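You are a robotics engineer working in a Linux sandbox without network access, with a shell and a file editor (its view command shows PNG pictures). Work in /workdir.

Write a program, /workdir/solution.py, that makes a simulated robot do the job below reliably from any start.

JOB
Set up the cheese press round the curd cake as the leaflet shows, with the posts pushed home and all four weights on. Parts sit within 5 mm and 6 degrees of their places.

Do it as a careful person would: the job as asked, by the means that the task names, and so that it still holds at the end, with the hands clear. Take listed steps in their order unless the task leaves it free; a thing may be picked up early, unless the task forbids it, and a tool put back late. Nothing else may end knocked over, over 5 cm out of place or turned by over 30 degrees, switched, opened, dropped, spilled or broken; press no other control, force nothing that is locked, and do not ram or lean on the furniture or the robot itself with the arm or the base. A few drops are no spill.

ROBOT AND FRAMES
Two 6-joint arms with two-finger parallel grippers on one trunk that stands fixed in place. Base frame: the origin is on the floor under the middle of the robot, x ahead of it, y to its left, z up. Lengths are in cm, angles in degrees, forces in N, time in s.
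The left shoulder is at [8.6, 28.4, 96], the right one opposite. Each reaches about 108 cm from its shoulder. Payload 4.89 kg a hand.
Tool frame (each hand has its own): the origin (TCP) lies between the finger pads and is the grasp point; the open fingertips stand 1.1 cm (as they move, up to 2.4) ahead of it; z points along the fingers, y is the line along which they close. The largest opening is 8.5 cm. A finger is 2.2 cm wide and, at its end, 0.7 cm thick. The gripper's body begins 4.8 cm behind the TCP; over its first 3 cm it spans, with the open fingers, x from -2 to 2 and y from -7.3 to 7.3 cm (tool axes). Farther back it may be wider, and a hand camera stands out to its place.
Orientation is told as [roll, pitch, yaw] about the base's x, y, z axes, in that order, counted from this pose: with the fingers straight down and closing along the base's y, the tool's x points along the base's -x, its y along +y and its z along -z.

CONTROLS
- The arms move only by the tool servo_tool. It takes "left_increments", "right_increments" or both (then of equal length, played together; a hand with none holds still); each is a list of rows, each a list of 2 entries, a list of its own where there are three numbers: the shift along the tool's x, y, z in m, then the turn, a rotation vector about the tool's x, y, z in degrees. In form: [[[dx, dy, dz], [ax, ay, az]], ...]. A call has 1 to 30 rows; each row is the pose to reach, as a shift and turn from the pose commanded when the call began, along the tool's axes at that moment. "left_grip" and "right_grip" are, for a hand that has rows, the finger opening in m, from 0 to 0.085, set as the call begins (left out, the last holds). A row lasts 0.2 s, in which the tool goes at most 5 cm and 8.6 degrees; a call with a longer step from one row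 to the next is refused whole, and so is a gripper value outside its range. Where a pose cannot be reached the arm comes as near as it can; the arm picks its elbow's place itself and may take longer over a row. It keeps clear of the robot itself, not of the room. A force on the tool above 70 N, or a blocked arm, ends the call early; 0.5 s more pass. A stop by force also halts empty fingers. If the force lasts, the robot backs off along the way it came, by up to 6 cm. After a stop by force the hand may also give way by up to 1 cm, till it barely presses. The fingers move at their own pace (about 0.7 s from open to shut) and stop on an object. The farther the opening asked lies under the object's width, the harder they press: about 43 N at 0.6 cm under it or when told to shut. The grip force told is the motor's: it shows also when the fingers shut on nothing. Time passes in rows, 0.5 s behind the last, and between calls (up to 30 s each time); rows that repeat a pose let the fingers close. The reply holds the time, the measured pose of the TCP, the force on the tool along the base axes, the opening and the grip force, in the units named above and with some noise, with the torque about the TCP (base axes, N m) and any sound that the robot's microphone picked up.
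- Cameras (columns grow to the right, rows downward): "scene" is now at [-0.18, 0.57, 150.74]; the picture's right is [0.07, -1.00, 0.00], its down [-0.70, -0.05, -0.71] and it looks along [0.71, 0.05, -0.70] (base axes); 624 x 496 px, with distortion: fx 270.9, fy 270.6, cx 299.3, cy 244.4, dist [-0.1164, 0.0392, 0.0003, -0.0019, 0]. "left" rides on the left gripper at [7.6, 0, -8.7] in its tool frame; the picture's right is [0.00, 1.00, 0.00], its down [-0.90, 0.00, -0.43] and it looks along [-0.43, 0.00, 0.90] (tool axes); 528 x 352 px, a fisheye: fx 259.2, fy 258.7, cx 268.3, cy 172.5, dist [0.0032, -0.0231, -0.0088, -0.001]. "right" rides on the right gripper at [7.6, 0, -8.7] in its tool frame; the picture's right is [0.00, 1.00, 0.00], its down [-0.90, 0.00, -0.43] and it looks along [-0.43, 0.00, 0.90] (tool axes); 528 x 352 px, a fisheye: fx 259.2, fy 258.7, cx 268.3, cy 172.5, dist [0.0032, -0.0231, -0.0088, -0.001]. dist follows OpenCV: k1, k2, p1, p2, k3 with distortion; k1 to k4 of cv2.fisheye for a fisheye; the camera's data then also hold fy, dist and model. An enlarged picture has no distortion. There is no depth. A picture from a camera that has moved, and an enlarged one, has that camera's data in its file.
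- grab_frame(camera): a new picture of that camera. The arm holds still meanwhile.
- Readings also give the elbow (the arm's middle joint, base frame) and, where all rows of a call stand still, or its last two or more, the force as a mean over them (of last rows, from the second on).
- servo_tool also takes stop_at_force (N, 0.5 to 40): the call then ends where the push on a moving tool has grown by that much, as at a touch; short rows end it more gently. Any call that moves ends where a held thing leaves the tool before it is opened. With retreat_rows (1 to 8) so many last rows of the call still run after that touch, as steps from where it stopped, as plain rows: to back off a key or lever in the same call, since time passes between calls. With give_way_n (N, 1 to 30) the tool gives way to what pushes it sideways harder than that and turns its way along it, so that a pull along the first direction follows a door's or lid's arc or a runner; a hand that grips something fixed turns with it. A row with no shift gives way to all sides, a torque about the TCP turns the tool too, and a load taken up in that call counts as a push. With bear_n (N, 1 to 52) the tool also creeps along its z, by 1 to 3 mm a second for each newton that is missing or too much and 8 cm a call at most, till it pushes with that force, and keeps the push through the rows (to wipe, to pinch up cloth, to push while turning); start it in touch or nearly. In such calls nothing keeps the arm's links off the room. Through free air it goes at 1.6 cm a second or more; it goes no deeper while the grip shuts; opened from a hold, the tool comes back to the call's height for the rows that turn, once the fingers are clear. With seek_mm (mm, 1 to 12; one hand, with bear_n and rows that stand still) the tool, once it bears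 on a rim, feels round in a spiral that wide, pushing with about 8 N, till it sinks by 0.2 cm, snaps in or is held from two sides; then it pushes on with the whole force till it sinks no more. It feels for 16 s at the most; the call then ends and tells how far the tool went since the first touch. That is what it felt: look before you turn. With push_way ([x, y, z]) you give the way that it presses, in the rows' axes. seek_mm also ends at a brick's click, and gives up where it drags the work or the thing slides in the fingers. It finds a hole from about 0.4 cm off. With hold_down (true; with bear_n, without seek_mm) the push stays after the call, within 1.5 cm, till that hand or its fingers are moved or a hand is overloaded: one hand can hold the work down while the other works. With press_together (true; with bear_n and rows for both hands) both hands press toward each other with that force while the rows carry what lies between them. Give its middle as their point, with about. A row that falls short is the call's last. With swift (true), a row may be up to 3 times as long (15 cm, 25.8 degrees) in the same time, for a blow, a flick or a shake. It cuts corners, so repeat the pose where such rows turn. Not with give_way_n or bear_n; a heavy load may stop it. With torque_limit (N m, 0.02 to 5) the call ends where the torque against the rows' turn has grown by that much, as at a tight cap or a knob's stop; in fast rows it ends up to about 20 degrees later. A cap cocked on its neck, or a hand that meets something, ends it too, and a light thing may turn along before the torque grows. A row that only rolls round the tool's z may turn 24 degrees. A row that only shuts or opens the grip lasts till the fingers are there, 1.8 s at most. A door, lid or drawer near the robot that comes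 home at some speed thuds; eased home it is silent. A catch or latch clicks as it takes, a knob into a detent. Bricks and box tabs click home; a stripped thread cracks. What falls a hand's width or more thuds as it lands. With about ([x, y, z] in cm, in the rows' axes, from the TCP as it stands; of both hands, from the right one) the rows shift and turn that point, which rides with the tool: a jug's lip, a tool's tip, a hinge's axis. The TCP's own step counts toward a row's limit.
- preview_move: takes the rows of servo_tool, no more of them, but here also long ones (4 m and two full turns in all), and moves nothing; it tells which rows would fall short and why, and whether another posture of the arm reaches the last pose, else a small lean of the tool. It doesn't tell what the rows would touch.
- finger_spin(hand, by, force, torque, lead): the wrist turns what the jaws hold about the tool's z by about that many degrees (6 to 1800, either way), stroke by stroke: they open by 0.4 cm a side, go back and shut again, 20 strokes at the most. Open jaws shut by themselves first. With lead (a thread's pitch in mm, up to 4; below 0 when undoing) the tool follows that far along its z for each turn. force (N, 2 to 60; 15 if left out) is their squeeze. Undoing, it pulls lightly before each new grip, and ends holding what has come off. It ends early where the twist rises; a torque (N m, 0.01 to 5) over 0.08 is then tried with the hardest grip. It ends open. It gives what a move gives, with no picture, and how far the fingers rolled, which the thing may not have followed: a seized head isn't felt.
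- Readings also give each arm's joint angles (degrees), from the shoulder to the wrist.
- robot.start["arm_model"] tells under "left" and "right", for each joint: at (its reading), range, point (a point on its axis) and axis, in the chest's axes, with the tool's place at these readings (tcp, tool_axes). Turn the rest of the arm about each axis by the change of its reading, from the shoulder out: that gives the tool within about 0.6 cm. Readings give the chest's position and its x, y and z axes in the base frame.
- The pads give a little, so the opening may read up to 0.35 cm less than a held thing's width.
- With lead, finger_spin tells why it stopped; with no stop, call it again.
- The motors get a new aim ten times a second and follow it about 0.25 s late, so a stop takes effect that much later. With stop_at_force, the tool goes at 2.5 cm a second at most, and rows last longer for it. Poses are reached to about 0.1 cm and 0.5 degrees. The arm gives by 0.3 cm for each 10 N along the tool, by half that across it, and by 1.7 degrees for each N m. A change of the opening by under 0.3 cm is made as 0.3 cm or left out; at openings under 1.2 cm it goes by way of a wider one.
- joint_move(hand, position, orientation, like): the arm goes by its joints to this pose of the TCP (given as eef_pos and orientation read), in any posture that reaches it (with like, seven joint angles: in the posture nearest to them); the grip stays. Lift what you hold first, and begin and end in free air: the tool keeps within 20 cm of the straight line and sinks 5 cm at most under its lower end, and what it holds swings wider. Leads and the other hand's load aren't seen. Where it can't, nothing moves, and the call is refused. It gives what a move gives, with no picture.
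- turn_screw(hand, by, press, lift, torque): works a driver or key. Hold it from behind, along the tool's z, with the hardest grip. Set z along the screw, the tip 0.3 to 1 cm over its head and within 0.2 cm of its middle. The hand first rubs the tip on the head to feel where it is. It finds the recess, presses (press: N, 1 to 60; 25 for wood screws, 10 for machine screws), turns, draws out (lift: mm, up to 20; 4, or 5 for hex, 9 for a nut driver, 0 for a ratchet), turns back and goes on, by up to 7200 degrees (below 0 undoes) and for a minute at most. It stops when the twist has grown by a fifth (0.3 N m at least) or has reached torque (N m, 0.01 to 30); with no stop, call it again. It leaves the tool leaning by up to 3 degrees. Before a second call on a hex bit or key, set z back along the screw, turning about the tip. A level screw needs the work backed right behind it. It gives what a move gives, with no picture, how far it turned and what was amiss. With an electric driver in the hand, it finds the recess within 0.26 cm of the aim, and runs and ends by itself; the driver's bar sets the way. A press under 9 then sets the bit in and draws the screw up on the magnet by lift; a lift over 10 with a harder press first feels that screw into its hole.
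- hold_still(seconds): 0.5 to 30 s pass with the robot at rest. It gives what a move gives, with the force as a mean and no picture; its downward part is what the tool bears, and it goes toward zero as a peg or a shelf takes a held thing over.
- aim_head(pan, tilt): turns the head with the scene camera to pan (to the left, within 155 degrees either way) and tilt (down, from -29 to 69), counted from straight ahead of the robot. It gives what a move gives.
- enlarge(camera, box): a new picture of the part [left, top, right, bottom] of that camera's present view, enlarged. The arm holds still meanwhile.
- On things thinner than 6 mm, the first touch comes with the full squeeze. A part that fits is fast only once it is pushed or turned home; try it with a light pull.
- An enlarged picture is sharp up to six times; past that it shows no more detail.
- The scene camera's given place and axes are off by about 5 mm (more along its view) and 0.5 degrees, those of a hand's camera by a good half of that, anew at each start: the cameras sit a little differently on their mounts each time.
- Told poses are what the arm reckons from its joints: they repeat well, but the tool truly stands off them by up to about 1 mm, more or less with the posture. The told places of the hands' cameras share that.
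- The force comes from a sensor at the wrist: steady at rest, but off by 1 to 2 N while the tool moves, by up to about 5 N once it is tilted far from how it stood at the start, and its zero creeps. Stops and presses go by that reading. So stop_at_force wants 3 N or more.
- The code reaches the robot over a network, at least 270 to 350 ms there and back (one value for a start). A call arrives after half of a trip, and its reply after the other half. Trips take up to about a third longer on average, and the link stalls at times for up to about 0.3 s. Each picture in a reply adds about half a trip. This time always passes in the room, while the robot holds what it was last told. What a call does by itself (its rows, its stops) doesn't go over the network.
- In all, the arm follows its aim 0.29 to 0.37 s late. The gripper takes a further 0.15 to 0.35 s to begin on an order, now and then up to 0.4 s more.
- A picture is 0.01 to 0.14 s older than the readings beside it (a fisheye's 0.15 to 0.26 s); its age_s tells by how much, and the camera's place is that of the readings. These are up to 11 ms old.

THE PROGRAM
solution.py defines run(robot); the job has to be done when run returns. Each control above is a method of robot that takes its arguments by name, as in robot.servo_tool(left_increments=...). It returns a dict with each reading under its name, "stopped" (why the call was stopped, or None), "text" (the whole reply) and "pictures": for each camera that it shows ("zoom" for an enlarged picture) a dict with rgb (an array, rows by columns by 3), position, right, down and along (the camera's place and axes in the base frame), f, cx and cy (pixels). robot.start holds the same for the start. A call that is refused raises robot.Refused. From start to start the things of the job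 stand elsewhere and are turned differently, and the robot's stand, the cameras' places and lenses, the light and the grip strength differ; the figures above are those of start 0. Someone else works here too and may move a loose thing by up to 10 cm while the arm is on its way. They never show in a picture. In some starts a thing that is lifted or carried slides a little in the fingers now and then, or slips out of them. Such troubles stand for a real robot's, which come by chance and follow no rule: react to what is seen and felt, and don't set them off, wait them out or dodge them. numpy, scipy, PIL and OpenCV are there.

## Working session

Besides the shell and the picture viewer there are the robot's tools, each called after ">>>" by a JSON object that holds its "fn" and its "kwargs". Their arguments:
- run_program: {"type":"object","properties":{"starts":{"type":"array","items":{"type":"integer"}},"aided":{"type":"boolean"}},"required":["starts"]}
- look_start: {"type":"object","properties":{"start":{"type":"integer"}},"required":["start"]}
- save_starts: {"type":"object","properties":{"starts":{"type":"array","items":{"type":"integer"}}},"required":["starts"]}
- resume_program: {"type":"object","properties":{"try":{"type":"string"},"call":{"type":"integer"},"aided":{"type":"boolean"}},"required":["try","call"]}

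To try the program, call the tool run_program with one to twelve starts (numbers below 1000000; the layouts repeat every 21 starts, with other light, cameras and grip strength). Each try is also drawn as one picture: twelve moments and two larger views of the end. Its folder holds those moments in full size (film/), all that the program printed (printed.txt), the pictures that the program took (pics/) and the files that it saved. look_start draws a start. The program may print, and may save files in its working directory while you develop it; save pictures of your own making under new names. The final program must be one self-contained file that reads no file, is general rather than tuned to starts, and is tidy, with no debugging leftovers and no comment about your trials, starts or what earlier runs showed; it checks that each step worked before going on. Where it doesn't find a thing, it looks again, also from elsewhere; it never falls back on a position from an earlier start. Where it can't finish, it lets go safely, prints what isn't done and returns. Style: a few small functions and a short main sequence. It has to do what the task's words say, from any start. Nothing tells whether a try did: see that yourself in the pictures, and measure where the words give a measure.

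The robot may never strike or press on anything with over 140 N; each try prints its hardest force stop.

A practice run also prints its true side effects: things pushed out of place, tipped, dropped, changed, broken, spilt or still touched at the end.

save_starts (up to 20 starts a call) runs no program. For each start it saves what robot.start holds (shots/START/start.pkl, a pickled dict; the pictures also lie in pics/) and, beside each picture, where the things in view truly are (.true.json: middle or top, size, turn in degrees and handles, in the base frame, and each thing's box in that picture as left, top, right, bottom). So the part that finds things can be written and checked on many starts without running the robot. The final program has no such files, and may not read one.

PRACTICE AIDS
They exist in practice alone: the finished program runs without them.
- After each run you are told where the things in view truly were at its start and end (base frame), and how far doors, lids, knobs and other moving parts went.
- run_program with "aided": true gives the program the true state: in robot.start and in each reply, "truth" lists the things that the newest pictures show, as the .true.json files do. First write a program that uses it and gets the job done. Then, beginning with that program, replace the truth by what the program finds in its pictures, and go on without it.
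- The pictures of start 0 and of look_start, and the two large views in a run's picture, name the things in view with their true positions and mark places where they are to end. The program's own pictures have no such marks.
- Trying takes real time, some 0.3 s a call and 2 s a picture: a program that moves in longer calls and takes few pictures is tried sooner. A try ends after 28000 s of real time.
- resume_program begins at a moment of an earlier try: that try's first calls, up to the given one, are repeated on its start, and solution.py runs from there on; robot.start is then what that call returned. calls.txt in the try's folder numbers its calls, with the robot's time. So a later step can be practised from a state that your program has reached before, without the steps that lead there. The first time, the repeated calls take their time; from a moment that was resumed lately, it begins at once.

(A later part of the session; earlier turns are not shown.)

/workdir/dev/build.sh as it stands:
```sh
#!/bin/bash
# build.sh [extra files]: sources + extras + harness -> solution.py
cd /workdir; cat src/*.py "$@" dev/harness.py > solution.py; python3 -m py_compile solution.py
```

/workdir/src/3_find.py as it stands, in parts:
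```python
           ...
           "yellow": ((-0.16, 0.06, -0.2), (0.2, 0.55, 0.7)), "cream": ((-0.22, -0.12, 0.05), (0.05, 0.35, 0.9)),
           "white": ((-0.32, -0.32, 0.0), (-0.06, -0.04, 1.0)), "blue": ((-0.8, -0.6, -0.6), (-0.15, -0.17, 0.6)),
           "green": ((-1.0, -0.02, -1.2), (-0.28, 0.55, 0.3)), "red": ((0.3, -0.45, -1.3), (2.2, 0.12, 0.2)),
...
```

```bash
cd /workdir && cat src/7_bench.py src/8_job.py
```

```text
# ---------------------------------------------------------------- keeping track of the table

THINGS = ["leaflet", "base", "rack", *["post"] * 4, "board", "pan", "block", "small weight", "small weight",
          "mould", "large weight", "large weight", "follower", "curd", "saucer"]
REACHES = (2.0, 1.5, 1.0, 0.6, 0.4, 0.3, 0.2, 0.15, 0.12)
FIXED = (0, 0, 0, 0)


def surroundings(parts, margin):
    """The corners of a box round these parts."""
    points = np.vstack([part.skin() for part in parts])
    return list(itertools.product(*zip(points.min(0) - margin, points.max(0) + margin)))


class Bench:
    """What is where: the `loose` things, of which one may be `held`, and the parts `seated` on the base."""

    def __init__(self, rig):
        self.rig, self.table, self.loose, self.seated = rig, 74.0, [], []
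        self.held, self.count = None, 0

    @property
    def parts(self):
        return self.loose + self.seated

    def all(self, kind):
        return [part for part in self.parts if part.kind == kind]

    def one(self, kind):
        if not self.all(kind):
            raise Trouble(f"the {kind} was not found")
        return self.all(kind)[0]

    @property
    def middle(self):
        return self.one("base").at if self.all("base") else np.array([*WORK_AREA.mean(0), self.table])

    @property
    def room(self):
        ends = [part.middle[0] + part.shape.extent for part in self.parts if part.kind != "leaflet"]
        return Room(self.table, max(ends + [90]) + 3.5, self.parts)

    def missing(self):
        return [kind for k, kind in enumerate(THINGS) if len(self.all(kind)) < THINGS[:k + 1].count(kind)]

    def free_spots(self, part):
        """Poses on the table, between the other things, that have room for the part; the nearest first."""
        others = [other for other in self.parts if other is not part]
        points = np.vstack([other.skin()[:, :2] for other in self.parts if other.kind != "leaflet"])
        hull, spots = cv2.convexHull(points.astype(np.float32)), grid(WORK_AREA, 4, self.table)
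        for spot in spots[np.argsort(np.linalg.norm(spots - part.at, axis=1))]:
            for yaw in (45, -45, 90, 0) if part.shape.plate else (0,):
                T = pose(spot, turn("z", heading(part.T) + yaw))
                skin = apply(T, part.shape.skin())
                if (cv2.pointPolygonTest(hull, spot[:2], True) > 0.7 * part.shape.extent
                        and all(other.distance(skin).min() > 2 for other in others)):
                    yield T

    def overview(self):
        """The table in three enlarged pictures of the head's camera."""
        boxes = (itertools.product([60, 112], [y - 24, y + 24], [self.table, self.table + 10]) for y in (45, 0, -45))
        return [self.rig.look("scene", list(box)) for box in boxes]

    def side_views(self):
        """The table as the hands see it from where they are."""
        return [self.rig.look(arm.name, grid(WORK_AREA, 12, self.table)) for arm in self.rig.arms]

    def tour(self, arm):
        """Pictures of the arm's half of the table, from high above."""
        side, views = np.sign(arm.home[1]), []
        for x, y, R in ((70, 14, FINGERS_DOWN), (84, 40, attitude(-25 * side, 28)), (84, 8, attitude(-45 * side, 28))):
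            T = pose([x, y * side, self.table + 34 + 8 * bool(self.seated)], R)
            if abs(arm.roll(T) - arm.roll()) > 90:
                arm.move(arm.parked(arm.roll()))
                arm.roll_to(arm.roll(T))
            arm.move(T)
            box = itertools.product([62, 108], T[1, 3] + [-25, 25], [self.table])
            views.append(self.rig.look(arm.name, list(box)))
        arm.move(arm.parked(arm.roll()))
        arm.watch(self.middle)
        return views

    def racked_post(self, views):
        """A further post that the views show in the rack, or None."""
        posts = [Part("post", rack.T @ pose([*hole, 0.8])) for rack in self.all("rack") for hole in rack.shape.holes]
        posts = [post for post in posts if not overlaps(post, self.all("post"))]
        post = max(posts, key=lambda post: evidence(post, views, self.parts + posts), default=None)
        return post if post and evidence(post, views, self.parts + posts) > 0.6 else None

    def find_missing(self, views, ways, heights=(0,), loose=0, least=0.0):
        """Adds the missing things for which the views give at least this much evidence."""
        for kind in self.missing():
            part = self.racked_post(views) if kind == "post" else None
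            if not part and (kind != "post" or lying in ways):
                slanted = kind in ("curd", "leaflet")
                part = find(kind, views, self.table, self.parts, ways, heights, max(loose, 5 * slanted))
                part = part if part and evidence(part, views, self.parts) > least else None
            self.loose += [part] if part else []

    def survey(self):
        """Finds all things, and with them the table's height and how the cameras sit on their mounts."""
        for arm in self.rig.arms:
            arm.travel([pose([*arm.T[:2, 3], arm.home[2]], FINGERS_DOWN), pose(arm.home, FINGERS_DOWN)])
            arm.grip(8.5)
        self.rig.aim_head(0, 42)
        views = self.overview()
        self.find_missing(views, [standing])
        views += [view for arm in self.rig.arms for view in self.tour(arm)] + self.side_views()
        if len(self.loose) < 6:
            self.find_missing(views, [standing])
        firm = [part for part in self.loose if part.kind not in ("leaflet", "post", "curd", "saucer")]
        if len(firm) < 3:
            raise Trouble("too few of the parts were found")
        mounts = list(self.rig.mounts.values())
        fit({part: (0, 2, 2, 0.3) for part in firm}, views, self.parts, REACHES, mounts)
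        self.table = np.median([part.at[2] for part in firm])
        for part in firm:
            part.T[2, 3] = self.table
        fit({part: (0, 1, 0.3, 0) for part in firm}, views, self.parts, REACHES[-2:], mounts)
        self.loose = [part for part in firm if evidence(part, views, self.parts) > 0.8]
        self.find_missing(views, [standing])
        self.count = len(self.parts)

    def take_stock(self, wanted=(), expected=()):
        """Finds anew whatever is no longer where it was; a missing part may have fallen into an expected pose.

        Where something stays lost, or a wanted kind is lacking, empty hands look at the table from above.
        """
        views, bases = self.overview() + self.side_views(), self.all("base")
        self.loose = [part for part in self.loose
                      if part.kind == "leaflet" or part is self.held or not refuted(part, views, self.parts)]
        self.find_missing(views, [standing, lying], least=0.75)
        lacking = set(wanted) - {part.kind for part in self.loose}
        if (lacking or len(self.parts) < self.count) and not self.held:
            views += [view for arm in self.rig.arms for view in self.tour(arm)]
            self.find_missing(views, [standing, lying], least=0.75)
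            for part in expected:
                if part.kind in self.missing() and evidence(part, views, self.parts) > 0.65:
                    self.loose.append(part)
            self.find_missing(views, [standing, lying], heights=(0, 1.5, 3.2, 4.5), loose=8)
            self.count = len(self.parts)
        for old, new in zip(bases, self.all("base")):
            if abs(wrap(heading(new.T) - heading(old.T))) > 90:
                new.T = new.T @ pose([0, 0, 0], turn("z", 180))
            for part in self.seated:
                part.T = new.T @ np.linalg.inv(old.T) @ part.T

    def close_look(self, arm, part):
        """Refines where a loose part stands, with the arm's camera."""
        view = self.rig.look(arm.name, surroundings([part], 3))
        slant = 3 if part.kind == "curd" or abs(wrap(lean(part.T), 90)) > 2 else 0.5 * (part.kind == "post")
        fit({part: (slant, 2, 0.5, 0.03)}, [view], self.parts)
        if refuted(part, [view], self.parts):
            self.loose.remove(part)
            raise Trouble(f"the {part.kind} is not where it was seen")

    def measure(self, part, guides, pivot):
        """Measures a part and its guides against the base with all three cameras. Returns the evidence.

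        A lean shows badly, so a new one, about the y of the pivot pose, is taken only if nothing else fits.
        """
        base, start = self.one("base"), part.T
        views = [self.rig.look(camera, surroundings([part, base, *guides], 1)) for camera in self.rig.mounts]
        for view in views:
            view.mount = view.mount.copy()
        freedoms = {part: (3 if part.kind == "pan" else 0.5, 3, 0.5, 0.5),
                    **{guide: (0.3, 0.3, 0.1, 0.1) for guide in guides}, base: FIXED}
        fit(freedoms, views, self.parts, REACHES[3:], [view.mount for view in views], play=0.18)
        if refuted(base, views, self.parts):
            raise Trouble("the base is not where it was seen")
        share, best = evidence(part, views, self.parts, 0.1), part.T
        for pitch in (0, 5, -5, 10, -10, 16, -16) if share < 0.78 else ():
            part.T = pivot @ pose([0, 0, 0], turn("y", pitch)) @ np.linalg.inv(pivot) @ start
            fit({part: (6, 6, 0.7, 0.7)}, views, self.parts, REACHES[1:])
            if evidence(part, views, self.parts, 0.1) > share + 0.08:
                share, best = evidence(part, views, self.parts, 0.1), part.T
        part.T = best
        return share


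# ---------------------------------------------------------------- the job

# The leaflet's order: the part, the part that bears it and how far above that one's foot it sits, the part
# that guides it, and how far above its seat it first meets the press.
STEPS = [("pan", "base", 3.2, "base", 0.9), ("curd", "pan", 0.7, "pan", 1.3), ("mould", "pan", 0.35, "pan", 5.4),
         ("follower", "curd", 5.0, "mould", 2.2), ("block", "follower", 1.2, "follower", 2.4),
         *[("post", "base", 1.1, "base", 2.1)] * 4, ("board", "block", 5.0, "post", 5.3),
         ("large weight", "board", 1.6, "board", 10.6), ("large weight", "board", 4.33, "board", 7.9),
         ("small weight", "board", 7.06, "board", 5.2), ("small weight", "board", 9.15, "board", 3.1)]
RACK = ("post", "rack", 0.8, "rack", 3.7)
LIFT = 7.0
TRIES = 6


class Seat:
    """The place of one step's part, by the newest measurements of the press."""

    def __init__(self, bench, kind, bearer, height, guide, depth):
        self.bench, self.kind, self.height, self.depth = bench, kind, height, depth
        self.bearer, self.guide, self.rise = bearer, guide, max(depth + 2, LIFT)

    @property
    def guides(self):
        return [part for part in self.bench.all(self.guide) if part.kind != "post" or part in self.bench.seated]

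    @property
    def T(self):
        bearer = self.bench.one(self.bearer)
        middle = np.mean([part.point(z=part.shape.height) for part in self.guides], axis=0)
        if self.kind == "post":
            posts = [post for post in self.bench.all("post") if post in self.bench.seated or self.bearer == "rack"]
            holes = [bearer.point(*hole) for hole in bearer.shape.holes]
            middle = max(holes, key=lambda hole: hole[0] - 100 * any(np.linalg.norm(hole - p.at) < 2 for p in posts))
        return pose([*middle[:2], bearer.at[2] + self.height], self.bench.one("base").T[:3, :3])

    def holds(self, part):
        return np.linalg.norm((part.at - self.T[:3, 3]) * [1, 1, 0.8]) < 0.4 and lean(part.T) < 5


class Spot:
    """A place on the table where a part may wait."""

    def __init__(self, T):
        self.T, self.guides, self.depth, self.rise = T, [], 1.5, LIFT


class Job:
    def __init__(self, robot):
        self.rig = Rig(robot)
        self.bench = Bench(self.rig)
        self.grasp = None

    def go(self, arm, goal):
        way = self.bench.room.route(arm, arm.T, goal, hand_balls(arm.gap))
        if not way:
            raise Trouble(f"the {arm.name} arm finds no free way")
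        arm.travel(way)

    def choose(self, seat):
        """The part, arm, grasp and place of the next move: to the seat, else to a place from where that works."""
        bench, arms = self.bench, self.rig.arms
        parts = [part for part in bench.loose if part.kind == seat.kind]
        parts.sort(key=lambda part: (np.linalg.norm(part.at - seat.T[:3, 3]) > 3, not part.lies, part.at[0]))
        if not parts:
            raise Trouble(f"the {seat.kind} was not found")
        for relay, part in itertools.product((False, True), parts):
            for place in self.waiting_places(part) if relay else [seat]:
                waiting = Part(part.kind, place.T)
                for _ in part.ends_either_way():
                    plan = plan_taking(bench.room, arms, part, place.T, seat.rise)
                    if plan and (not relay or plan_taking(bench.room.without(part), arms, waiting, seat.T, seat.rise)):
                        return part, *plan, place
        raise Trouble(f"no way was found to bring the {seat.kind}")

    def waiting_places(self, part):
        """Where the part may be put down for a while; a post stands only in the rack."""
        if part.kind == "post":
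            return [Seat(self.bench, *RACK)]
        return map(Spot, itertools.islice(self.bench.free_spots(part), 40))

    def approach(self, arm, part, grasp, rise):
        """Brings the open hand over the part, for this grasp (the tool's pose in the part's frame)."""
        arm.roll_to(arm.roll(part.T @ grasp))
        arm.grip(opening(part.kind))
        self.go(arm, shifted(part.T @ grasp, rise * UP))
        self.bench.close_look(arm, part)
        arm.settle(shifted(part.T @ grasp, rise * UP))

    def take(self, arm, part, grasp, rise):
        """From above the part, picks it up."""
        arm.lower(rise, 6, 0.4)
        if separation(arm.T, part.T @ grasp)[0] > 0.5:
            raise Trouble(f"the hand met something on its way down to the {part.kind}")
        self.bench.close_look(arm, part)
        arm.settle(part.T @ grasp)
        self.bench.held, self.grasp, width = part, np.linalg.inv(part.T) @ arm.T, GRIPS[part.kind][0]
        if part.kind == "curd":
            arm.grip_softly(width)
            part.squash = pose([0, 0, 0], np.eye(3) - (1 - arm.gap / width) * np.outer(grasp[:3, 1], grasp[:3, 1]))
        else:
            arm.grip(max(width - 0.7, 0))
        if not arm.holds or not -0.3 - width / 6 < arm.gap - width < 0.4:
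            arm.grip(opening(part.kind))
            raise Trouble(f"the fingers did not close on the {part.kind}")
        arm.rise(rise)

    def carried(self, arm):
        """The held part, where it is if it still sits in the hand as it was taken."""
        part = self.bench.held
        if not arm.holds:
            raise Trouble(f"the {part.kind} has left the hand")
        part.T = arm.T @ np.linalg.inv(self.grasp)
        return part

    def line_up(self, arm, place, offset):
        """Measures how the part sits in the hand and brings it just over its place. Returns that grasp."""
        part = self.carried(arm)
        if self.bench.measure(part, place.guides, arm.T) < 0.6:
            raise Trouble(f"the {part.kind} is not seen in the hand")
        grasp = np.linalg.inv(part.T) @ arm.T
        arm.settle(shifted(place.T @ offset, (place.depth + 0.8) * UP) @ grasp, np.linalg.inv(grasp)[:3, 3])
        return grasp

    def put(self, arm, place):
        """Sets the held part down in its place and lets go. Where it is stopped short, it tries a little aside."""
        part = self.carried(arm)
        plan = plan_setting(self.bench.room, arm, part, self.grasp, place.T, place.rise)
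        if not plan:
            raise Trouble(f"the {part.kind} cannot be set down as it is held")
        spin, way = plan
        arm.travel(way, 3.0)
        self.line_up(arm, place, spin)
        for aside in [np.zeros(3), *circle(0.25, 0, 6)[[0, 3, 1, 4, 2, 5]]]:
            grasp, top = self.line_up(arm, place, shifted(spin, aside)), arm.T[2, 3]
            arm.lower(place.depth + 0.95, 4, 0.15)
            part.T = arm.T @ np.linalg.inv(grasp)
            if part.at[2] - place.T[2, 3] < min(place.depth / 2, 1.0):
                break
            arm.rise(top - arm.T[2, 3])
        else:
            raise Trouble(f"the {part.kind} does not go down into its place")
        arm.grip(opening(part.kind, 1.0))
        part.T[2, 3], part.squash, self.bench.held = place.T[2, 3], np.eye(4), None
        arm.rise(place.rise)

    def push_home(self, arm, post):
        """Presses on the post's top with the shut fingertips till it snaps in."""
        snaps, R = self.rig.snaps, arm.T[:3, :3]
        tip = [-1.1, 0, fingertip(0) - 0.4 * (abs(R[2, 2]) < 0.35)]
        arm.grip(0)
        for force in (24, 36):
            arm.settle(pose(post.point(z=post.shape.height + 0.6) - R @ tip, R))
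            arm.lower(0.6 + force / 13, force, 0.12)
            arm.rise(4)
            if self.rig.snaps > snaps:
                return
        raise Trouble("the post did not snap home")

    def move_part(self, seat):
        """One move of a part toward the seat. Returns whether the step is done."""
        part, arm, grasp, place = self.choose(seat)
        self.approach(arm, part, grasp, seat.rise)
        if not seat.holds(part):
            self.take(arm, part, grasp, seat.rise)
            self.put(arm, place)
            if place is not seat:
                return False
        if self.bench.measure(part, seat.guides, shifted(arm.T, -seat.rise * UP)) < 0.6 or not seat.holds(part):
            raise Trouble(f"the {part.kind} does not sit in its place")
        if part.kind == "post":
            self.push_home(arm, part)
        self.bench.loose.remove(part)
        self.bench.seated.append(part)
        return True

    def set_aside(self, arm):
        """Puts the held part down where there is room."""
        part = self.carried(arm)
        self.bench.take_stock()
        for place in self.waiting_places(part):
            if plan_setting(self.bench.room, arm, part, self.grasp, place.T, place.rise):
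                return self.put(arm, place)
        raise Trouble(f"no place was found for the {part.kind}")

    def clear_hands(self):
        """Empties the hands and takes them home, where their cameras watch the press."""
        for arm in self.rig.arms:
            if self.bench.held and arm.holds:
                self.set_aside(arm)
            if np.linalg.norm(arm.T[:3, 3] - arm.home) > 1:
                self.go(arm, arm.parked(arm.roll()))
            arm.grip(8.5)
            arm.watch(self.bench.middle)

    def back_off(self):
        """Raises a hand that is among the things, and forgets where a part was that it has lost."""
        for arm in self.rig.arms:
            if arm.T[2, 3] < self.bench.table + 28:
                arm.lower(-LIFT, 15, 0.5)
        if self.bench.held and not any(arm.holds for arm in self.rig.arms):
            self.bench.loose.remove(self.bench.held)
            self.bench.held = None

    def do(self, seat):
        """Does one step. Each try begins with empty hands and a fresh look at the table."""
        for _ in range(TRIES):
            try:
                self.clear_hands()
                expected = [Part(seat.kind, seat.T)] if self.bench.all("base") else []
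                self.bench.take_stock(["base", seat.kind], expected)
                if self.move_part(seat):
                    return
            except Trouble as trouble:
                print(f"Trouble with the {seat.kind}: {trouble}.")
                self.back_off()
        raise Trouble(f"the {seat.kind} could not be put in its place")

    def let_go(self):
        """Frees the hands; a part that finds no place is lowered till it rests."""
        try:
            self.clear_hands()
        except Trouble:
            for arm in self.rig.arms:
                if self.bench.held and arm.holds:
                    arm.lower(self.carried(arm).skin()[:, 2].min() - self.bench.table, 4, 0.3)
                    arm.grip(opening(self.bench.held.kind))
                    arm.lower(-2 * LIFT, 15, 0.5)
            self.clear_hands()

    def undone(self):
        """The parts that were not put on, and those that no longer show in their places."""
        bench = self.bench
        views = bench.overview() + bench.side_views()
        showing = [part for part in bench.seated if part.kind not in ("curd", "follower")]
        return ([part.kind for part in showing if refuted(part, views, bench.parts)]
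                + [step[0] for step in STEPS[len(bench.seated):]])


def run(robot):
    job = Job(robot)
    try:
        try:
            job.bench.survey()
            for step in STEPS:
                job.do(Seat(job.bench, *step))
        finally:
            job.let_go()
    except Trouble as trouble:
        print(f"Stopped: {trouble}.")
    undone = job.undone()
    print(f"Not done: {', '.join(undone)}." if undone else "The cheese press is set up.")
```

```bash
cd /workdir && sed -i 's/"white": ((-0.32, -0.32, 0.0), (-0.06, -0.04, 1.0))/"white": ((-0.32, -0.32, 0.0), (-0.02, -0.04, 1.0))/' src/3_find.py && dev/build.sh && cat dev/lib.py dev/t3.py dev/lg.sh; ls; ls runs 2>/dev/null | tail -3
```

```text
import pickle,sys,numpy as np,types,glob,cv2
sys.path.insert(0,'/workdir'); sys.path.insert(0,'/workdir/dev')
from truth import things
from viz import overlay
from mont import mont
np.set_printoptions(precision=2,suppress=True,linewidth=170)
def load():
    S=types.ModuleType('S'); sys.modules['S']=S
    for f in sorted(glob.glob('/workdir/src/*.py')): exec(compile(open(f).read(),f,'exec'),S.__dict__)
    return S
NM={'press base':'base','whey pan':'pan','curd cake':'curd','cheese mould':'mould','pusher block':'block','top board':'board','press post':'post','post rack':'rack','curd saucer':'saucer'}
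def start(s): return pickle.load(open(f'/workdir/shots/{s}/start.pkl','rb'))
def true_parts(S,T):
    ps=[S.Part(NM.get(t['name'],t['name']),S.pose([*t['centre'][:2],t['centre'][2]-t['size'][2]/2 if t['tilt'] else t['foot_top_z'][0]],S.turn('z',t['yaw']))) for t in T]
    posts=[p for p in ps if p.kind=='post']
    if len(posts)==4 and not any(p.kind=='rack' for p in ps):
        ps.append(S.Part('rack',S.pose([*np.mean([p.at[:2] for p in posts],0),74],posts[0].T[:3,:3])))
    return ps
from PIL import Image
def load_views(S,run,st='*'):
    d=glob.glob(f'/workdir/runs/{run:03d}_start{st}')[0]
    files=sorted([f for f in glob.glob(d+'/pics/*.png') if not f.split('/')[-1].startswith('000_')],key=lambda f:int(f.split('/')[-1].split('_')[0]))
    out=[]
    for r in pickle.load(open(d+'/views.pkl','rb')):
        v=S.View({**r['data'],'rgb':np.array(Image.open(files[r['pic']-1]).convert('RGB'))},r['mount'],r['balls']); v.rec=r; v.start=int(d.split('start')[-1]); out.append(v)
    return out
from lib import *
S=load()
LEAF={0:(102,11),2:(106.5,2),3:(102,1),4:(107,-3),5:(111,-8),6:(99.5,-22),7:(108,-10),10:(107,-6),14:(106,-11),15:(111,3),17:(108,4),19:(108,0)}
for run,st in [(15,s) for s in (2,3,5,6)]+[(16,s) for s in (0,4,7,10,14,15,17,19)]:
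    vs=load_views(S,run,st); v=vs[1]
    image = np.log(cv2.GaussianBlur(v.rgb, (0, 0), 0.8) + 8.0) @ [[1, 0, 1 / 3], [-1, 1, 1 / 3], [0, -1, 1 / 3]]
    spots = S.grid(S.WORK_AREA + [[8, 8], [-10, -8]], 2.0, 74)
    tab=np.median(S.sample(image, v.project(spots[v.sees(spots, ())])), axis=0)
    R=S.turn('y',-58); p=S.Part('leaflet',S.pose(np.array([*LEAF[st],74])+15.3*R[:,0],R))
    pts=S.apply(p.T,S.grid([[-13,-15],[0,15]],.5,0)); uv=v.project(pts); c=S.sample(image-tab,uv[v.covers(uv)]); c=c[c[:,2]>np.median(c[:,2])]
    m=S.colour_match(v,'white',74,[])
    print(st,tab,np.percentile(c,[10,50,90],axis=0).T.round(2).tolist(),S.sample(m,uv[v.covers(uv)]).mean().round(2),S.colour_fill(v,m,p.shape,p.T,np.zeros((1,3))))
#!/bin/bash
# lg.sh RUN START from to : compact log between two call numbers
awk -v a=$3 -v b=$4 '{n=substr($1,2)+0} n>=a&&n<=b' /workdir/runs/$(printf %03d $1)_start$2/log.txt | grep -v '   look' | sed -E "s/the force on the tool changed.*/force/; s/; the commanded pose.*//; s/np.float64//; s/\((left|right) hand\)//; s/(0\.0[0-9]{3})[0-9]+/\1/; s/ +/ /g; s/'(left|right)_grip'/g/; s/stop_at_force/saf/" | cut -c1-${5:-170}
__pycache__
bak
dev
pics
runs
shots
solution.py
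src
start0
truth.py
024_start19
025_start0
026_start0
```

>>> {"fn": "run_program", "kwargs": {"starts": [0,10], "aided": true}}

```text
start 0: the program ran to its end; ended at 1390 s after 625 calls; force stops 0; side effects: none; picture: runs/027_start0/film.png
truly, at the start (base frame, cm): press base middle [85.9, 7.6, 76.0], turned -91.0 degrees; whey pan middle [71.5, 29.2, 75.0], turned 86.0 degrees; curd cake middle [96.9, 38.0, 76.5], turned -106.0 degrees; cheese mould middle [104.2, 57.2, 77.7], turned 101.0 degrees; follower middle [66.3, 10.0, 75.8], turned 15.0 degrees; pusher block middle [72.1, 18.4, 76.5], turned 69.0 degrees; top board middle [91.0, -18.4, 80.1], turned -86.0 degrees; large weight middle [68.7, -14.9, 75.4], turned -170.0 degrees; large weight middle [80.0, -33.8, 75.4], turned 74.0 degrees; small weight middle [74.0, -0.1, 75.0], turned -96.0 degrees; small weight middle [65.4, -2.4, 75.0], turned 80.0 degrees; press post middle [77.6, 50.5, 84.4], turned -125.0 degrees; press post middle [82.5, 47.0, 84.4], turned -125.0 degrees; press post middle [74.1, 45.6, 84.4], turned -125.0 degrees; press post middle [79.0, 42.1, 84.4], turned -125.0 degrees
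truly, at the end (base frame, cm): press base middle [85.9, 7.6, 76.0], turned -91.0 degrees; whey pan middle [85.9, 7.6, 78.2], turned 70.0 degrees; curd cake middle [85.8, 7.5, 80.4], turned -130.0 degrees; cheese mould middle [85.9, 7.6, 81.3], turned 69.0 degrees; follower middle [86.0, 7.6, 84.7], turned 8.0 degrees; pusher block middle [86.0, 7.7, 86.6], turned 61.0 degrees; top board middle [85.9, 7.7, 95.2], turned -91.0 degrees; large weight middle [85.9, 7.7, 92.0], turned -158.0 degrees; large weight middle [86.0, 7.7, 94.8], turned 103.0 degrees; small weight middle [85.9, 7.7, 99.3], turned -85.0 degrees; small weight middle [85.8, 7.8, 97.2], turned 92.0 degrees; press post middle [90.9, 1.0, 84.6], turned -163.0 degrees; press post middle [80.7, 1.1, 84.6], turned -157.0 degrees; press post middle [91.1, 14.2, 84.6], turned -151.0 degrees; press post middle [80.9, 14.3, 84.6], turned -145.0 degrees
Trouble with the block: the block is not where it was seen.
The cheese press is set up.

start 10: the program ran to its end; ended at 1335 s after 612 calls; force stops 0; side effects: none; picture: runs/027_start10/film.png
truly, at the start (base frame, cm): press base middle [90.1, 3.2, 76.0], turned -54.0 degrees; whey pan middle [67.9, 21.9, 75.0], turned 94.0 degrees; curd cake middle [83.4, 20.4, 77.2], turned -141.0 degrees; cheese mould middle [68.3, 40.6, 77.7], turned 46.0 degrees; follower middle [71.5, -5.1, 75.8], turned -83.0 degrees; pusher block middle [66.3, 11.4, 76.5], turned -149.0 degrees; top board middle [90.1, -23.8, 80.1], turned -94.0 degrees; large weight middle [75.6, -21.5, 75.4], turned -108.0 degrees; large weight middle [73.9, -33.1, 75.4], turned -95.0 degrees; small weight middle [66.1, -33.2, 75.0], turned 10.0 degrees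; small weight middle [71.2, -48.0, 75.0], turned -26.0 degrees; press post middle [85.8, 40.5, 84.4], turned -109.0 degrees; press post middle [91.5, 38.6, 84.4], turned -109.0 degrees; press post middle [83.8, 34.8, 84.4], turned -109.0 degrees; press post middle [89.5, 32.9, 84.4], turned -109.0 degrees; post rack middle [87.7, 36.7, 76.2], turned -109.0 degrees
truly, at the end (base frame, cm): press base middle [90.1, 3.2, 76.0], turned -54.0 degrees; whey pan middle [90.1, 3.2, 78.2], turned 76.0 degrees; curd cake middle [90.0, 3.2, 80.4], turned -153.0 degrees; cheese mould middle [90.2, 3.2, 81.3], turned 22.0 degrees; follower middle [90.1, 3.3, 84.7], turned -84.0 degrees; pusher block middle [90.1, 3.3, 86.6], turned -147.0 degrees; top board middle [90.1, 3.3, 95.2], turned -55.0 degrees; large weight middle [90.1, 3.2, 94.8], turned -90.0 degrees; large weight middle [90.1, 3.3, 92.0], turned -60.0 degrees; small weight middle [90.1, 3.3, 97.2], turned 39.0 degrees; small weight middle [90.1, 3.2, 99.3], turned 16.0 degrees; press post middle [90.4, 11.5, 84.6], turned -132.0 degrees; press post middle [82.1, 5.6, 84.6], turned -128.0 degrees; press post middle [98.1, 0.8, 84.6], turned -136.0 degrees; press post middle [89.8, -5.1, 84.6], turned -138.0 degrees
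The cheese press is set up.
```

View /workdir/runs/027_start0/film.png

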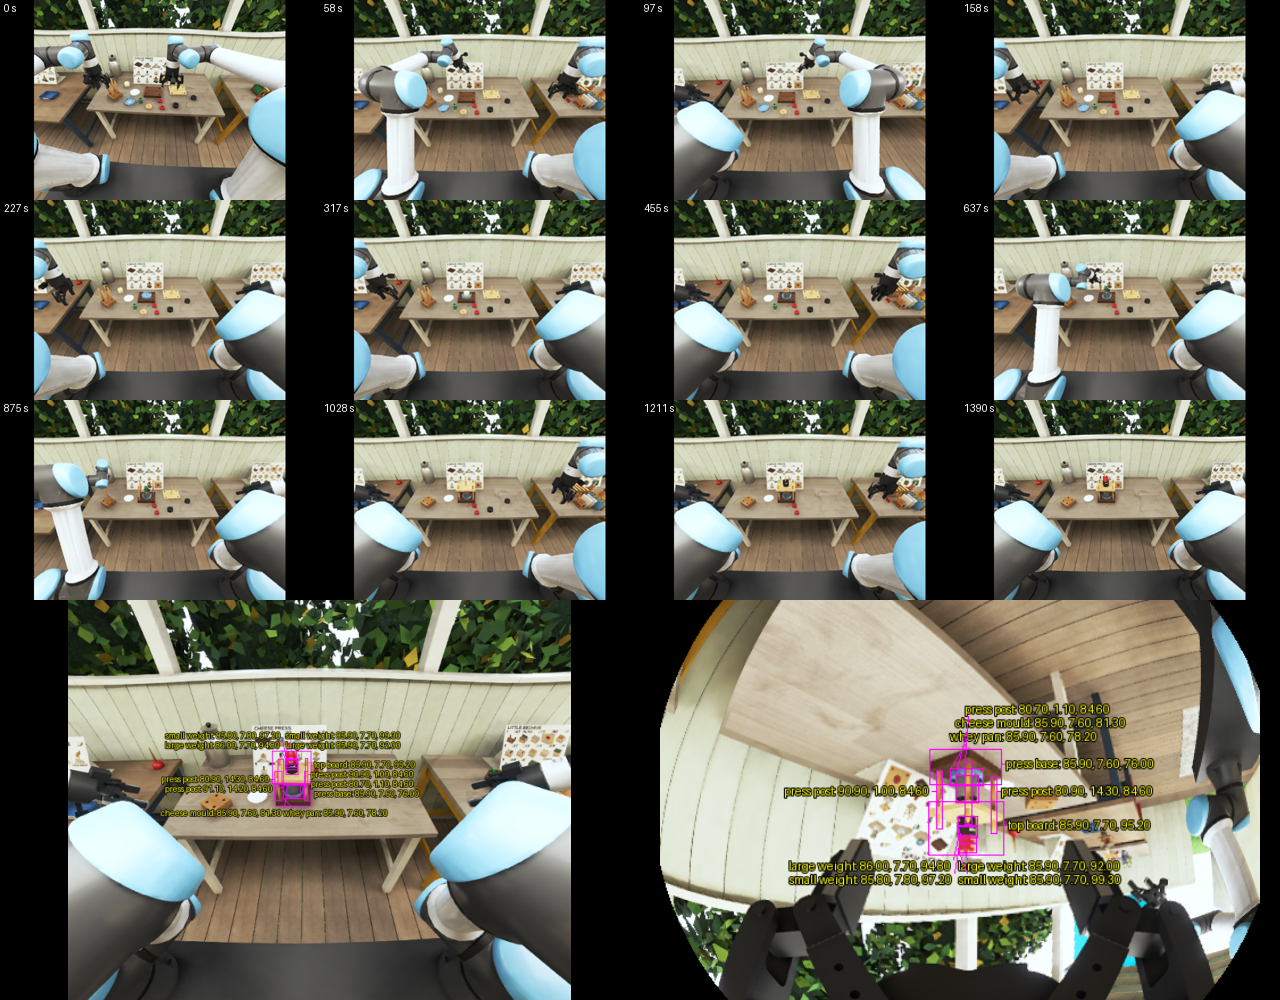

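```bash
cd /workdir; cp -r src bak/src_027; for s in 0 10; do echo == $s; grep -E "STEP|SEATED|TROUBLE|sought|squeeze|table|END" runs/027_start$s/log.txt | sed 's/np.float64//g' | cut -c1-170; done
```

```text
== 0
[11 13.6] sought {} [('leaflet', [111.7, 11.5, 87.0], 59, 0.81), ('base', [85.9, 8.2, 75.5], 0, 0.94), ('rack', [77.8, 46.7, 76.2], 0, 0.92), ('post', [73.7, 45.9, 84.4],
[37 115.8] sought {} [('leaflet', [109.4, 10.0, 87.3], 59, 0.84), ('post', [82.5, 47.0, 84.3], 0, 0.94), ('post', [74.1, 45.6, 84.3], 0, 0.94), ('post', [77.6, 50.5, 84.3
[37 115.8] table 73.88378757575822 [array([-0.02,  0.24, -0.03,  0.21, -0.28,  0.03]), array([-0.34, -0.17, -0.2 , -0.07, -0.09, -0.43]), array([ 0.06, -0.  ,  0.46,  0.4
[44 149.9] STEP pan [71.47 29.2  73.88] left 39 
[72 206.4] SEATED pan [ 0.05 -0.02  0.01] 0.2
[83 231.6] STEP curd [96.83 37.97 73.96] left 53 
[100 267.1] squeeze 4.96 2.5
[115 289.5] SEATED curd [-0.11 -0.12  0.02] 0.4
[125 304.9] STEP mould [104.17  57.25  73.88] left 39 
[153 368.1] SEATED mould [-0.02 -0.1  -0.05] 0.6
[164 392.6] STEP follower [66.29 10.02 73.88] right 39 
[188 445.5] SEATED follower [ 0.04  0.06 -0.04] 0.2
[199 471.2] STEP block [72.02 18.4  73.88] left 39 
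[204 490.4] TROUBLE the block is not where it was seen
[216 515.8] sought {'least': 0.75} [('block', [69.4, 11.8, 76.4], 0, 0.94)] MISSING [] 5
[216 515.8] STEP block [69.36 11.77 73.87] right 39 
[242 571.0] SEATED block [-0.01  0.03 -0.04] 0.2
[252 588.1] STEP post [74.1  45.6  74.68] left 39 
[284 656.8] SEATED post [0. 0. 0.] 0.1
[295 679.0] STEP post [77.56 50.5  74.68] left 39 
[335 764.9] SEATED post [0. 0. 0.] 0.2
[346 787.5] STEP post [79.   42.14 74.68] left 39 
[374 846.1] SEATED post [0. 0. 0.] 0.1
[384 859.9] STEP post [82.46 47.04 74.68] left 39 
[416 926.1] SEATED post [0. 0. 0.] 0.1
[426 940.6] STEP board [ 90.97 -18.4   73.88] right 39 
[455 1005.2] SEATED board [-0.02  0.02  0.03] 0.1
[466 1031.5] STEP large weight [ 68.59 -14.83  73.88] right 39 
[496 1106.7] SEATED large weight [ 0.05 -0.01  0.  ] 0.1
[507 1131.8] STEP large weight [ 79.94 -33.76  73.88] right 39 
[535 1200.1] SEATED large weight [ 0.08 -0.04  0.01] 0.2
[546 1225.3] STEP small weight [65.38 -2.4  73.88] left 39 
[577 1292.3] SEATED small weight [-0.05  0.05  0.03] 0.1
[588 1316.7] STEP small weight [73.95 -0.12 73.88] left 39 
[615 1370.2] SEATED small weight [-0.01  0.02  0.04] 0.3
[625 1386.7] END cpu 138.60168033
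== 10
[11 12.9] sought {} [('leaflet', [115.6, -7.0, 86.7], 60, 0.85), ('base', [90.7, 3.8, 75.6], 0, 0.94), ('rack', [88.4, 37.4, 76.4], 0, 0.92), ('post', [84.6, 35.6, 84.5],
[37 118.2] sought {} [('leaflet', [114.2, -7.2, 87.4], 58, 0.81), ('post', [85.8, 40.6, 84.4], 0, 0.95), ('post', [83.9, 34.9, 84.4], 0, 0.95), ('post', [91.5, 38.6, 84.4
[37 118.2] table 74.03588207073344 [array([ 0.21, -0.01,  0.39,  0.39,  0.06,  0.24]), array([-0.16,  0.11,  0.07,  0.21, -0.06, -0.37]), array([-0.1 ,  0.25, -0.34,  0.0
[44 152.2] STEP pan [67.92 21.96 74.04] right 39 
[75 213.6] SEATED pan [-0.05 -0.01  0.03] 0.0
[86 238.9] STEP curd [83.47 20.39 74.78] left 39 
[107 284.9] squeeze 5.0 2.25
[124 309.2] SEATED curd [-0.03 -0.03  0.05] 0.2
[135 333.9] STEP mould [68.27 40.65 74.04] left 39 
[164 392.1] SEATED mould [ 0.03  0.04 -0.04] 0.3
[174 409.0] STEP follower [71.51 -5.09 74.04] right 39 
[197 455.8] SEATED follower [ 0.    0.05 -0.06] 0.2
[207 473.0] STEP block [66.36 11.44 74.04] left 39 
[236 526.7] SEATED block [-0.01  0.04 -0.02] 0.3
[246 543.6] STEP post [83.87 34.9  74.84] left 39 
[276 605.9] SEATED post [0. 0. 0.] 0.1
[286 621.2] STEP post [85.85 40.57 74.84] left 39 
[316 687.3] SEATED post [0. 0. 0.] 0.2
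[327 709.3] STEP post [89.54 32.92 74.84] left 39 
[364 783.4] SEATED post [0. 0. 0.] 0.1
[374 798.3] STEP post [91.51 38.59 74.84] left 39 
[405 869.3] SEATED post [0. 0. 0.] 0.1
[416 891.5] STEP board [ 90.13 -23.8   74.04] right 39 
[441 946.1] SEATED board [-0.03  0.03  0.02] 0.1
[451 964.7] STEP large weight [ 73.87 -33.05  74.04] right 39 
[483 1043.3] SEATED large weight [-0.    0.08  0.01] 0.1
[494 1068.0] STEP large weight [ 75.6  -21.46  74.04] right 39 
[520 1133.0] SEATED large weight [-0.01 -0.06  0.  ] 0.0
[531 1157.5] STEP small weight [ 66.1  -33.14  74.04] right 39 
[558 1217.9] SEATED small weight [-0.05  0.07  0.04] 0.1
[569 1243.2] STEP small weight [ 71.16 -47.96  74.04] right 39 
[601 1307.9] SEATED small weight [-0.01 -0.02  0.06] 0.2
[612 1332.8] END cpu 131.59551955400002
```

>>> {"fn": "run_program", "kwargs": {"starts": [4,17,1,8,9,11], "aided": true}}

```text
start 4: the program ran to its end; ended at 1376 s after 615 calls; force stops 0; side effects: none; picture: runs/028_start4/film.png
truly, at the start (base frame, cm): press base middle [80.1, -6.5, 76.0], turned -93.0 degrees; whey pan middle [70.0, 11.6, 75.0], turned 95.0 degrees; curd cake middle [93.6, 17.8, 76.9], turned -104.0 degrees; cheese mould middle [69.5, 35.5, 77.7], turned -126.0 degrees; follower middle [66.7, 0.8, 75.8], turned -70.0 degrees; pusher block middle [97.5, -8.8, 76.5], turned 74.0 degrees; top board middle [93.4, -34.7, 80.1], turned -82.0 degrees; large weight middle [74.8, -30.3, 75.4], turned 89.0 degrees; large weight middle [62.5, -18.7, 75.4], turned -139.0 degrees; small weight middle [77.0, -38.1, 75.0], turned 117.0 degrees; small weight middle [78.7, -22.4, 75.0], turned -171.0 degrees; press post middle [84.5, 37.0, 84.4], turned -102.0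 degrees; press post middle [90.3, 35.8, 84.4], turned -102.0 degrees; press post middle [83.2, 31.1, 84.4], turned -102.0 degrees; press post middle [89.1, 29.9, 84.4], turned -102.0 degrees
truly, at the end (base frame, cm): press base middle [80.1, -6.5, 76.0], turned -93.0 degrees; whey pan middle [80.1, -6.5, 78.2], turned 81.0 degrees; curd cake middle [80.2, -6.4, 80.4], turned -130.0 degrees; cheese mould middle [80.1, -6.5, 81.3], turned -150.0 degrees; follower middle [80.1, -6.4, 84.7], turned -73.0 degrees; pusher block middle [80.1, -6.4, 86.6], turned 76.0 degrees; top board middle [80.2, -6.5, 95.2], turned -93.0 degrees; large weight middle [80.2, -6.4, 94.8], turned 98.0 degrees; large weight middle [80.2, -6.5, 92.0], turned -131.0 degrees; small weight middle [80.1, -6.4, 97.2], turned 143.0 degrees; small weight middle [80.1, -6.5, 99.3], turned -157.0 degrees; press post middle [84.8, -13.4, 84.6], turned -135.0 degrees; press post middle [74.6, -12.8, 84.6], turned -135.0 degrees; press post middle [85.6, -0.2, 84.6], turned -124.0 degrees; press post middle [75.4, 0.4, 84.6], turned -125.0 degrees
Trouble with the mould: the mould is not where it was seen.
The cheese press is set up.

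start 17: the program ran to its end; ended at 1335 s after 615 calls; force stops 0; side effects: none; picture: runs/028_start17/film.png
truly, at the start (base frame, cm): press base middle [79.4, 0.7, 76.0], turned 90.0 degrees; whey pan middle [68.7, 38.2, 75.0], turned 133.0 degrees; curd cake middle [87.1, 26.5, 76.9], turned 178.0 degrees; cheese mould middle [100.5, 44.5, 77.7], turned -139.0 degrees; follower middle [72.2, 20.2, 75.8], turned 80.0 degrees; pusher block middle [90.8, -4.1, 76.5], turned -99.0 degrees; top board middle [90.9, -20.7, 80.1], turned -77.0 degrees; large weight middle [65.8, -2.2, 75.4], turned 67.0 degrees; large weight middle [69.5, -24.8, 75.4], turned 167.0 degrees; small weight middle [70.8, -35.9, 75.0], turned 39.0 degrees; small weight middle [96.5, -38.1, 75.0], turned -43.0 degrees; press post middle [81.9, 50.3, 84.4], turned -105.0 degrees; press post middle [87.7, 48.7, 84.4], turned -105.0 degrees; press post middle [80.4, 44.5, 84.4], turned -105.0 degrees; press post middle [86.2, 42.9, 84.4], turned -105.0 degrees; post rack middle [84.0, 46.6, 76.2], turned -105.0 degrees
truly, at the end (base frame, cm): press base middle [79.4, 0.7, 76.0], turned 90.0 degrees; whey pan middle [79.4, 0.7, 78.2], turned 101.0 degrees; curd cake middle [79.4, 0.6, 80.4], turned 158.0 degrees; cheese mould middle [79.4, 0.7, 81.3], turned -163.0 degrees; follower middle [79.4, 0.7, 84.7], turned 68.0 degrees; pusher block middle [79.5, 0.7, 86.6], turned -100.0 degrees; top board middle [79.4, 0.6, 95.2], turned -90.0 degrees; large weight middle [79.4, 0.7, 92.0], turned 63.0 degrees; large weight middle [79.4, 0.7, 94.8], turned -176.0 degrees; small weight middle [79.5, 0.7, 97.2], turned 69.0 degrees; small weight middle [79.5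, 0.6, 99.3], turned -18.0 degrees; press post middle [84.5, -5.9, 84.6], turned -145.0 degrees; press post middle [74.3, -5.8, 84.6], turned -140.0 degrees; press post middle [84.5, 7.3, 84.6], turned -132.0 degrees; press post middle [74.4, 7.4, 84.6], turned -132.0 degrees
Trouble with the small weight: the right arm did not get to its goal: stopped in row 10 (right hand): the held thing left the tool; the commanded pose is now the measured one.
The cheese press is set up.

start 1: the program ran to its end; ended at 1361 s after 619 calls; force stops 0; side effects: none; picture: runs/028_start1/film.png
truly, at the start (base frame, cm): press base middle [87.1, 6.3, 76.0], turned 89.0 degrees; whey pan middle [70.6, 22.5, 75.0], turned 12.0 degrees; curd cake middle [99.6, 13.6, 76.5], turned 77.0 degrees; cheese mould middle [68.9, 38.4, 77.7], turned 103.0 degrees; follower middle [70.8, 1.1, 75.8], turned -93.0 degrees; pusher block middle [68.2, -9.2, 76.5], turned 2.0 degrees; top board middle [85.8, -18.9, 80.1], turned 4.0 degrees; large weight middle [69.1, -18.5, 75.4], turned 57.0 degrees; large weight middle [71.2, -32.9, 75.4], turned -98.0 degrees; small weight middle [71.7, -41.2, 75.0], turned 127.0 degrees; small weight middle [84.3, -33.0, 75.0], turned 57.0 degrees; press post middle [83.4, 44.9, 84.4], turned -88.0 degrees; press post middle [89.4, 45.1, 84.4], turned -88.0 degrees; press post middle [83.6, 38.9, 84.4], turned -88.0 degrees; press post middle [89.6, 39.1, 84.4], turned -88.0 degrees; post rack middle [86.5, 42.0, 76.2], turned -88.0 degrees
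truly, at the end (base frame, cm): press base middle [87.1, 6.3, 76.0], turned 89.0 degrees; whey pan middle [87.1, 6.3, 78.2], turned -2.0 degrees; curd cake middle [87.2, 6.3, 80.4], turned 70.0 degrees; cheese mould middle [87.1, 6.3, 81.3], turned 85.0 degrees; follower middle [87.1, 6.3, 84.7], turned -82.0 degrees; pusher block middle [87.1, 6.3, 86.6], turned 14.0 degrees; top board middle [87.1, 6.3, 95.2], turned 89.0 degrees; large weight middle [87.1, 6.3, 92.0], turned 74.0 degrees; large weight middle [87.1, 6.3, 94.8], turned -69.0 degrees; small weight middle [87.0, 6.2, 97.2], turned 162.0 degrees; small weight middle [87.0, 6.3, 99.3], turned 99.0 degrees; press post middle [92.3, 12.8, 84.6], turned -109.0 degrees; press post middle [82.1, 13.0, 84.6], turned -109.0 degrees; press post middle [92.1, -0.4, 84.6], turned -115.0 degrees; press post middle [81.9, -0.2, 84.6], turned -115.0 degrees
Trouble with the small weight: the right arm did not get to its goal: stopped in row 12 (right hand): the held thing left the tool; the commanded pose is now the measured one.
The cheese press is set up.

start 8: the program ran to its end; ended at 1367 s after 623 calls; force stops 0; side effects: none; picture: runs/028_start8/film.png
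truly, at the start (base frame, cm): press base middle [79.6, -5.7, 76.0], turned -82.0 degrees; whey pan middle [70.0, 13.7, 75.0], turned 58.0 degrees; curd cake middle [92.9, 36.2, 76.5], turned 48.0 degrees; cheese mould middle [66.0, 29.9, 77.7], turned 68.0 degrees; follower middle [97.0, 8.3, 75.8], turned -119.0 degrees; pusher block middle [69.5, -28.5, 76.5], turned -52.0 degrees; top board middle [93.1, -32.4, 80.1], turned -87.0 degrees; large weight middle [66.3, -17.5, 75.4], turned 96.0 degrees; large weight middle [85.3, -48.5, 75.4], turned -105.0 degrees; small weight middle [71.9, -39.7, 75.0], turned -88.0 degrees; small weight middle [67.1, -50.3, 75.0], turned -129.0 degrees; press post middle [78.8, 38.0, 84.4], turned -122.0 degrees; press post middle [83.9, 34.8, 84.4], turned -122.0 degrees; press post middle [75.6, 32.9, 84.4], turned -122.0 degrees; press post middle [80.6, 29.7, 84.4], turned -122.0 degrees
truly, at the end (base frame, cm): press base middle [79.6, -5.7, 76.0], turned -82.0 degrees; whey pan middle [79.7, -5.7, 78.2], turned 39.0 degrees; curd cake middle [79.7, -5.8, 80.4], turned 12.0 degrees; cheese mould middle [79.7, -5.8, 81.3], turned 41.0 degrees; pusher block middle [79.6, -5.8, 86.6], turned -38.0 degrees; top board middle [79.7, -5.7, 95.2], turned -82.0 degrees; large weight middle [79.6, -5.7, 92.0], turned 99.0 degrees; large weight middle [79.8, -5.6, 94.8], turned -73.0 degrees; small weight middle [79.7, -5.7, 99.3], turned -61.0 degrees; small weight middle [79.7, -5.7, 97.2], turned -91.0 degrees; press post middle [83.7, 1.6, 84.6], turned -152.0 degrees; press post middle [73.6, 0.1, 84.6], turned -147.0 degrees; press post middle [85.6, -11.5, 84.6], turned -146.0 degrees; press post middle [75.5, -12.9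, 84.6], turned -153.0 degrees
Trouble with the follower: the follower is not where it was seen.
The cheese press is set up.

start 9: the program ran to its end; ended at 1328 s after 616 calls; force stops 0; side effects: none; picture: runs/028_start9/film.png
truly, at the start (base frame, cm): press base middle [78.0, 1.1, 76.0], turned -92.0 degrees; whey pan middle [70.6, 17.9, 75.0], turned -91.0 degrees; curd cake middle [95.6, 8.6, 76.5], turned -36.0 degrees; cheese mould middle [73.5, 30.6, 77.7], turned 108.0 degrees; follower middle [72.3, -14.8, 75.8], turned 98.0 degrees; pusher block middle [66.1, 5.3, 76.5], turned 28.0 degrees; top board middle [90.1, -32.4, 80.1], turned -88.0 degrees; large weight middle [93.7, -3.4, 75.4], turned 53.0 degrees; large weight middle [67.5, -24.5, 75.4], turned 126.0 degrees; small weight middle [95.7, -17.9, 75.0], turned -50.0 degrees; small weight middle [94.7, -46.9, 75.0], turned -64.0 degrees; press post middle [80.9, 46.3, 84.4], turned -91.0 degrees; press post middle [86.9, 46.3, 84.4], turned -91.0 degrees; press post middle [80.8, 40.3, 84.4], turned -91.0 degrees; press post middle [86.8, 40.3, 84.4], turned -91.0 degrees
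truly, at the end (base frame, cm): press base middle [78.0, 1.1, 76.0], turned -92.0 degrees; whey pan middle [78.0, 1.1, 78.2], turned -98.0 degrees; cheese mould middle [78.0, 1.1, 81.3], turned 88.0 degrees; follower middle [78.0, 1.1, 84.7], turned 107.0 degrees; pusher block middle [78.0, 1.1, 86.6], turned 26.0 degrees; top board middle [78.0, 1.1, 95.2], turned -92.0 degrees; large weight middle [78.0, 1.2, 94.8], turned 33.0 degrees; large weight middle [78.0, 1.2, 92.0], turned 142.0 degrees; small weight middle [77.9, 1.1, 99.3], turned -35.0 degrees; small weight middle [78.0, 1.1, 97.2], turned -31.0 degrees; press post middle [82.9, -5.7, 84.6], turned -128.0 degrees; press post middle [72.7, -5.3, 84.6], turned -128.0 degrees; press post middle [83.4, 7.5, 84.6], turned -116.0 degrees; press post middle [73.2, 7.9, 84.6], turned -113.0 degrees
Trouble with the block: the block is not where it was seen.
The cheese press is set up.

start 11: the program ran to its end; ended at 1460 s after 648 calls; force stops 0; side effects: none; picture: runs/028_start11/film.png
truly, at the start (base frame, cm): press base middle [81.0, -5.0, 76.0], turned -90.0 degrees; whey pan middle [66.0, 2.7, 75.0], turned -12.0 degrees; curd cake middle [94.4, 11.7, 76.5], turned -52.0 degrees; cheese mould middle [68.6, 28.7, 77.7], turned -59.0 degrees; follower middle [96.4, -9.7, 75.8], turned 139.0 degrees; pusher block middle [70.0, -41.8, 76.5], turned -65.0 degrees; top board middle [94.4, -29.1, 80.1], turned 90.0 degrees; large weight middle [73.4, -25.5, 75.4], turned 115.0 degrees; large weight middle [80.3, -39.7, 75.4], turned 162.0 degrees; small weight middle [96.8, -46.0, 75.0], turned 144.0 degrees; small weight middle [82.5, -29.2, 75.0], turned -3.0 degrees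; press post middle [82.4, 38.3, 84.4], turned -71.0 degrees; press post middle [88.0, 40.3, 84.4], turned -71.0 degrees; press post middle [84.3, 32.6, 84.4], turned -71.0 degrees; press post middle [90.0, 34.6, 84.4], turned -71.0 degrees
truly, at the end (base frame, cm): press base middle [81.0, -5.0, 76.0], turned -90.0 degrees; whey pan middle [81.1, -5.0, 78.2], turned -25.0 degrees; curd cake middle [81.0, -5.0, 80.4], turned -80.0 degrees; cheese mould middle [81.0, -5.0, 81.3], turned -76.0 degrees; pusher block middle [81.1, -5.1, 86.6], turned -35.0 degrees; top board middle [81.0, -5.0, 95.2], turned 90.0 degrees; large weight middle [80.9, -5.0, 92.0], turned 127.0 degrees; large weight middle [81.0, -5.0, 94.8], turned -168.0 degrees; small weight middle [81.0, -4.9, 99.3], turned 175.0 degrees; small weight middle [81.0, -4.9, 97.2], turned 15.0 degrees; press post middle [86.1, -11.6, 84.6], turned -108.0 degrees; press post middle [75.9, -11.6, 84.6], turned -108.0 degrees; press post middle [86.1, 1.6, 84.6], turned -90.0 degrees; press post middle [75.9, 1.6, 84.6], turned -95.0 degrees
Trouble with the curd: the left arm did not get to its goal: stopped in row 9 (left hand): the held thing left the tool; the commanded pose is now the measured one.
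Trouble with the mould: the mould is not where it was seen.
The cheese press is set up.
```

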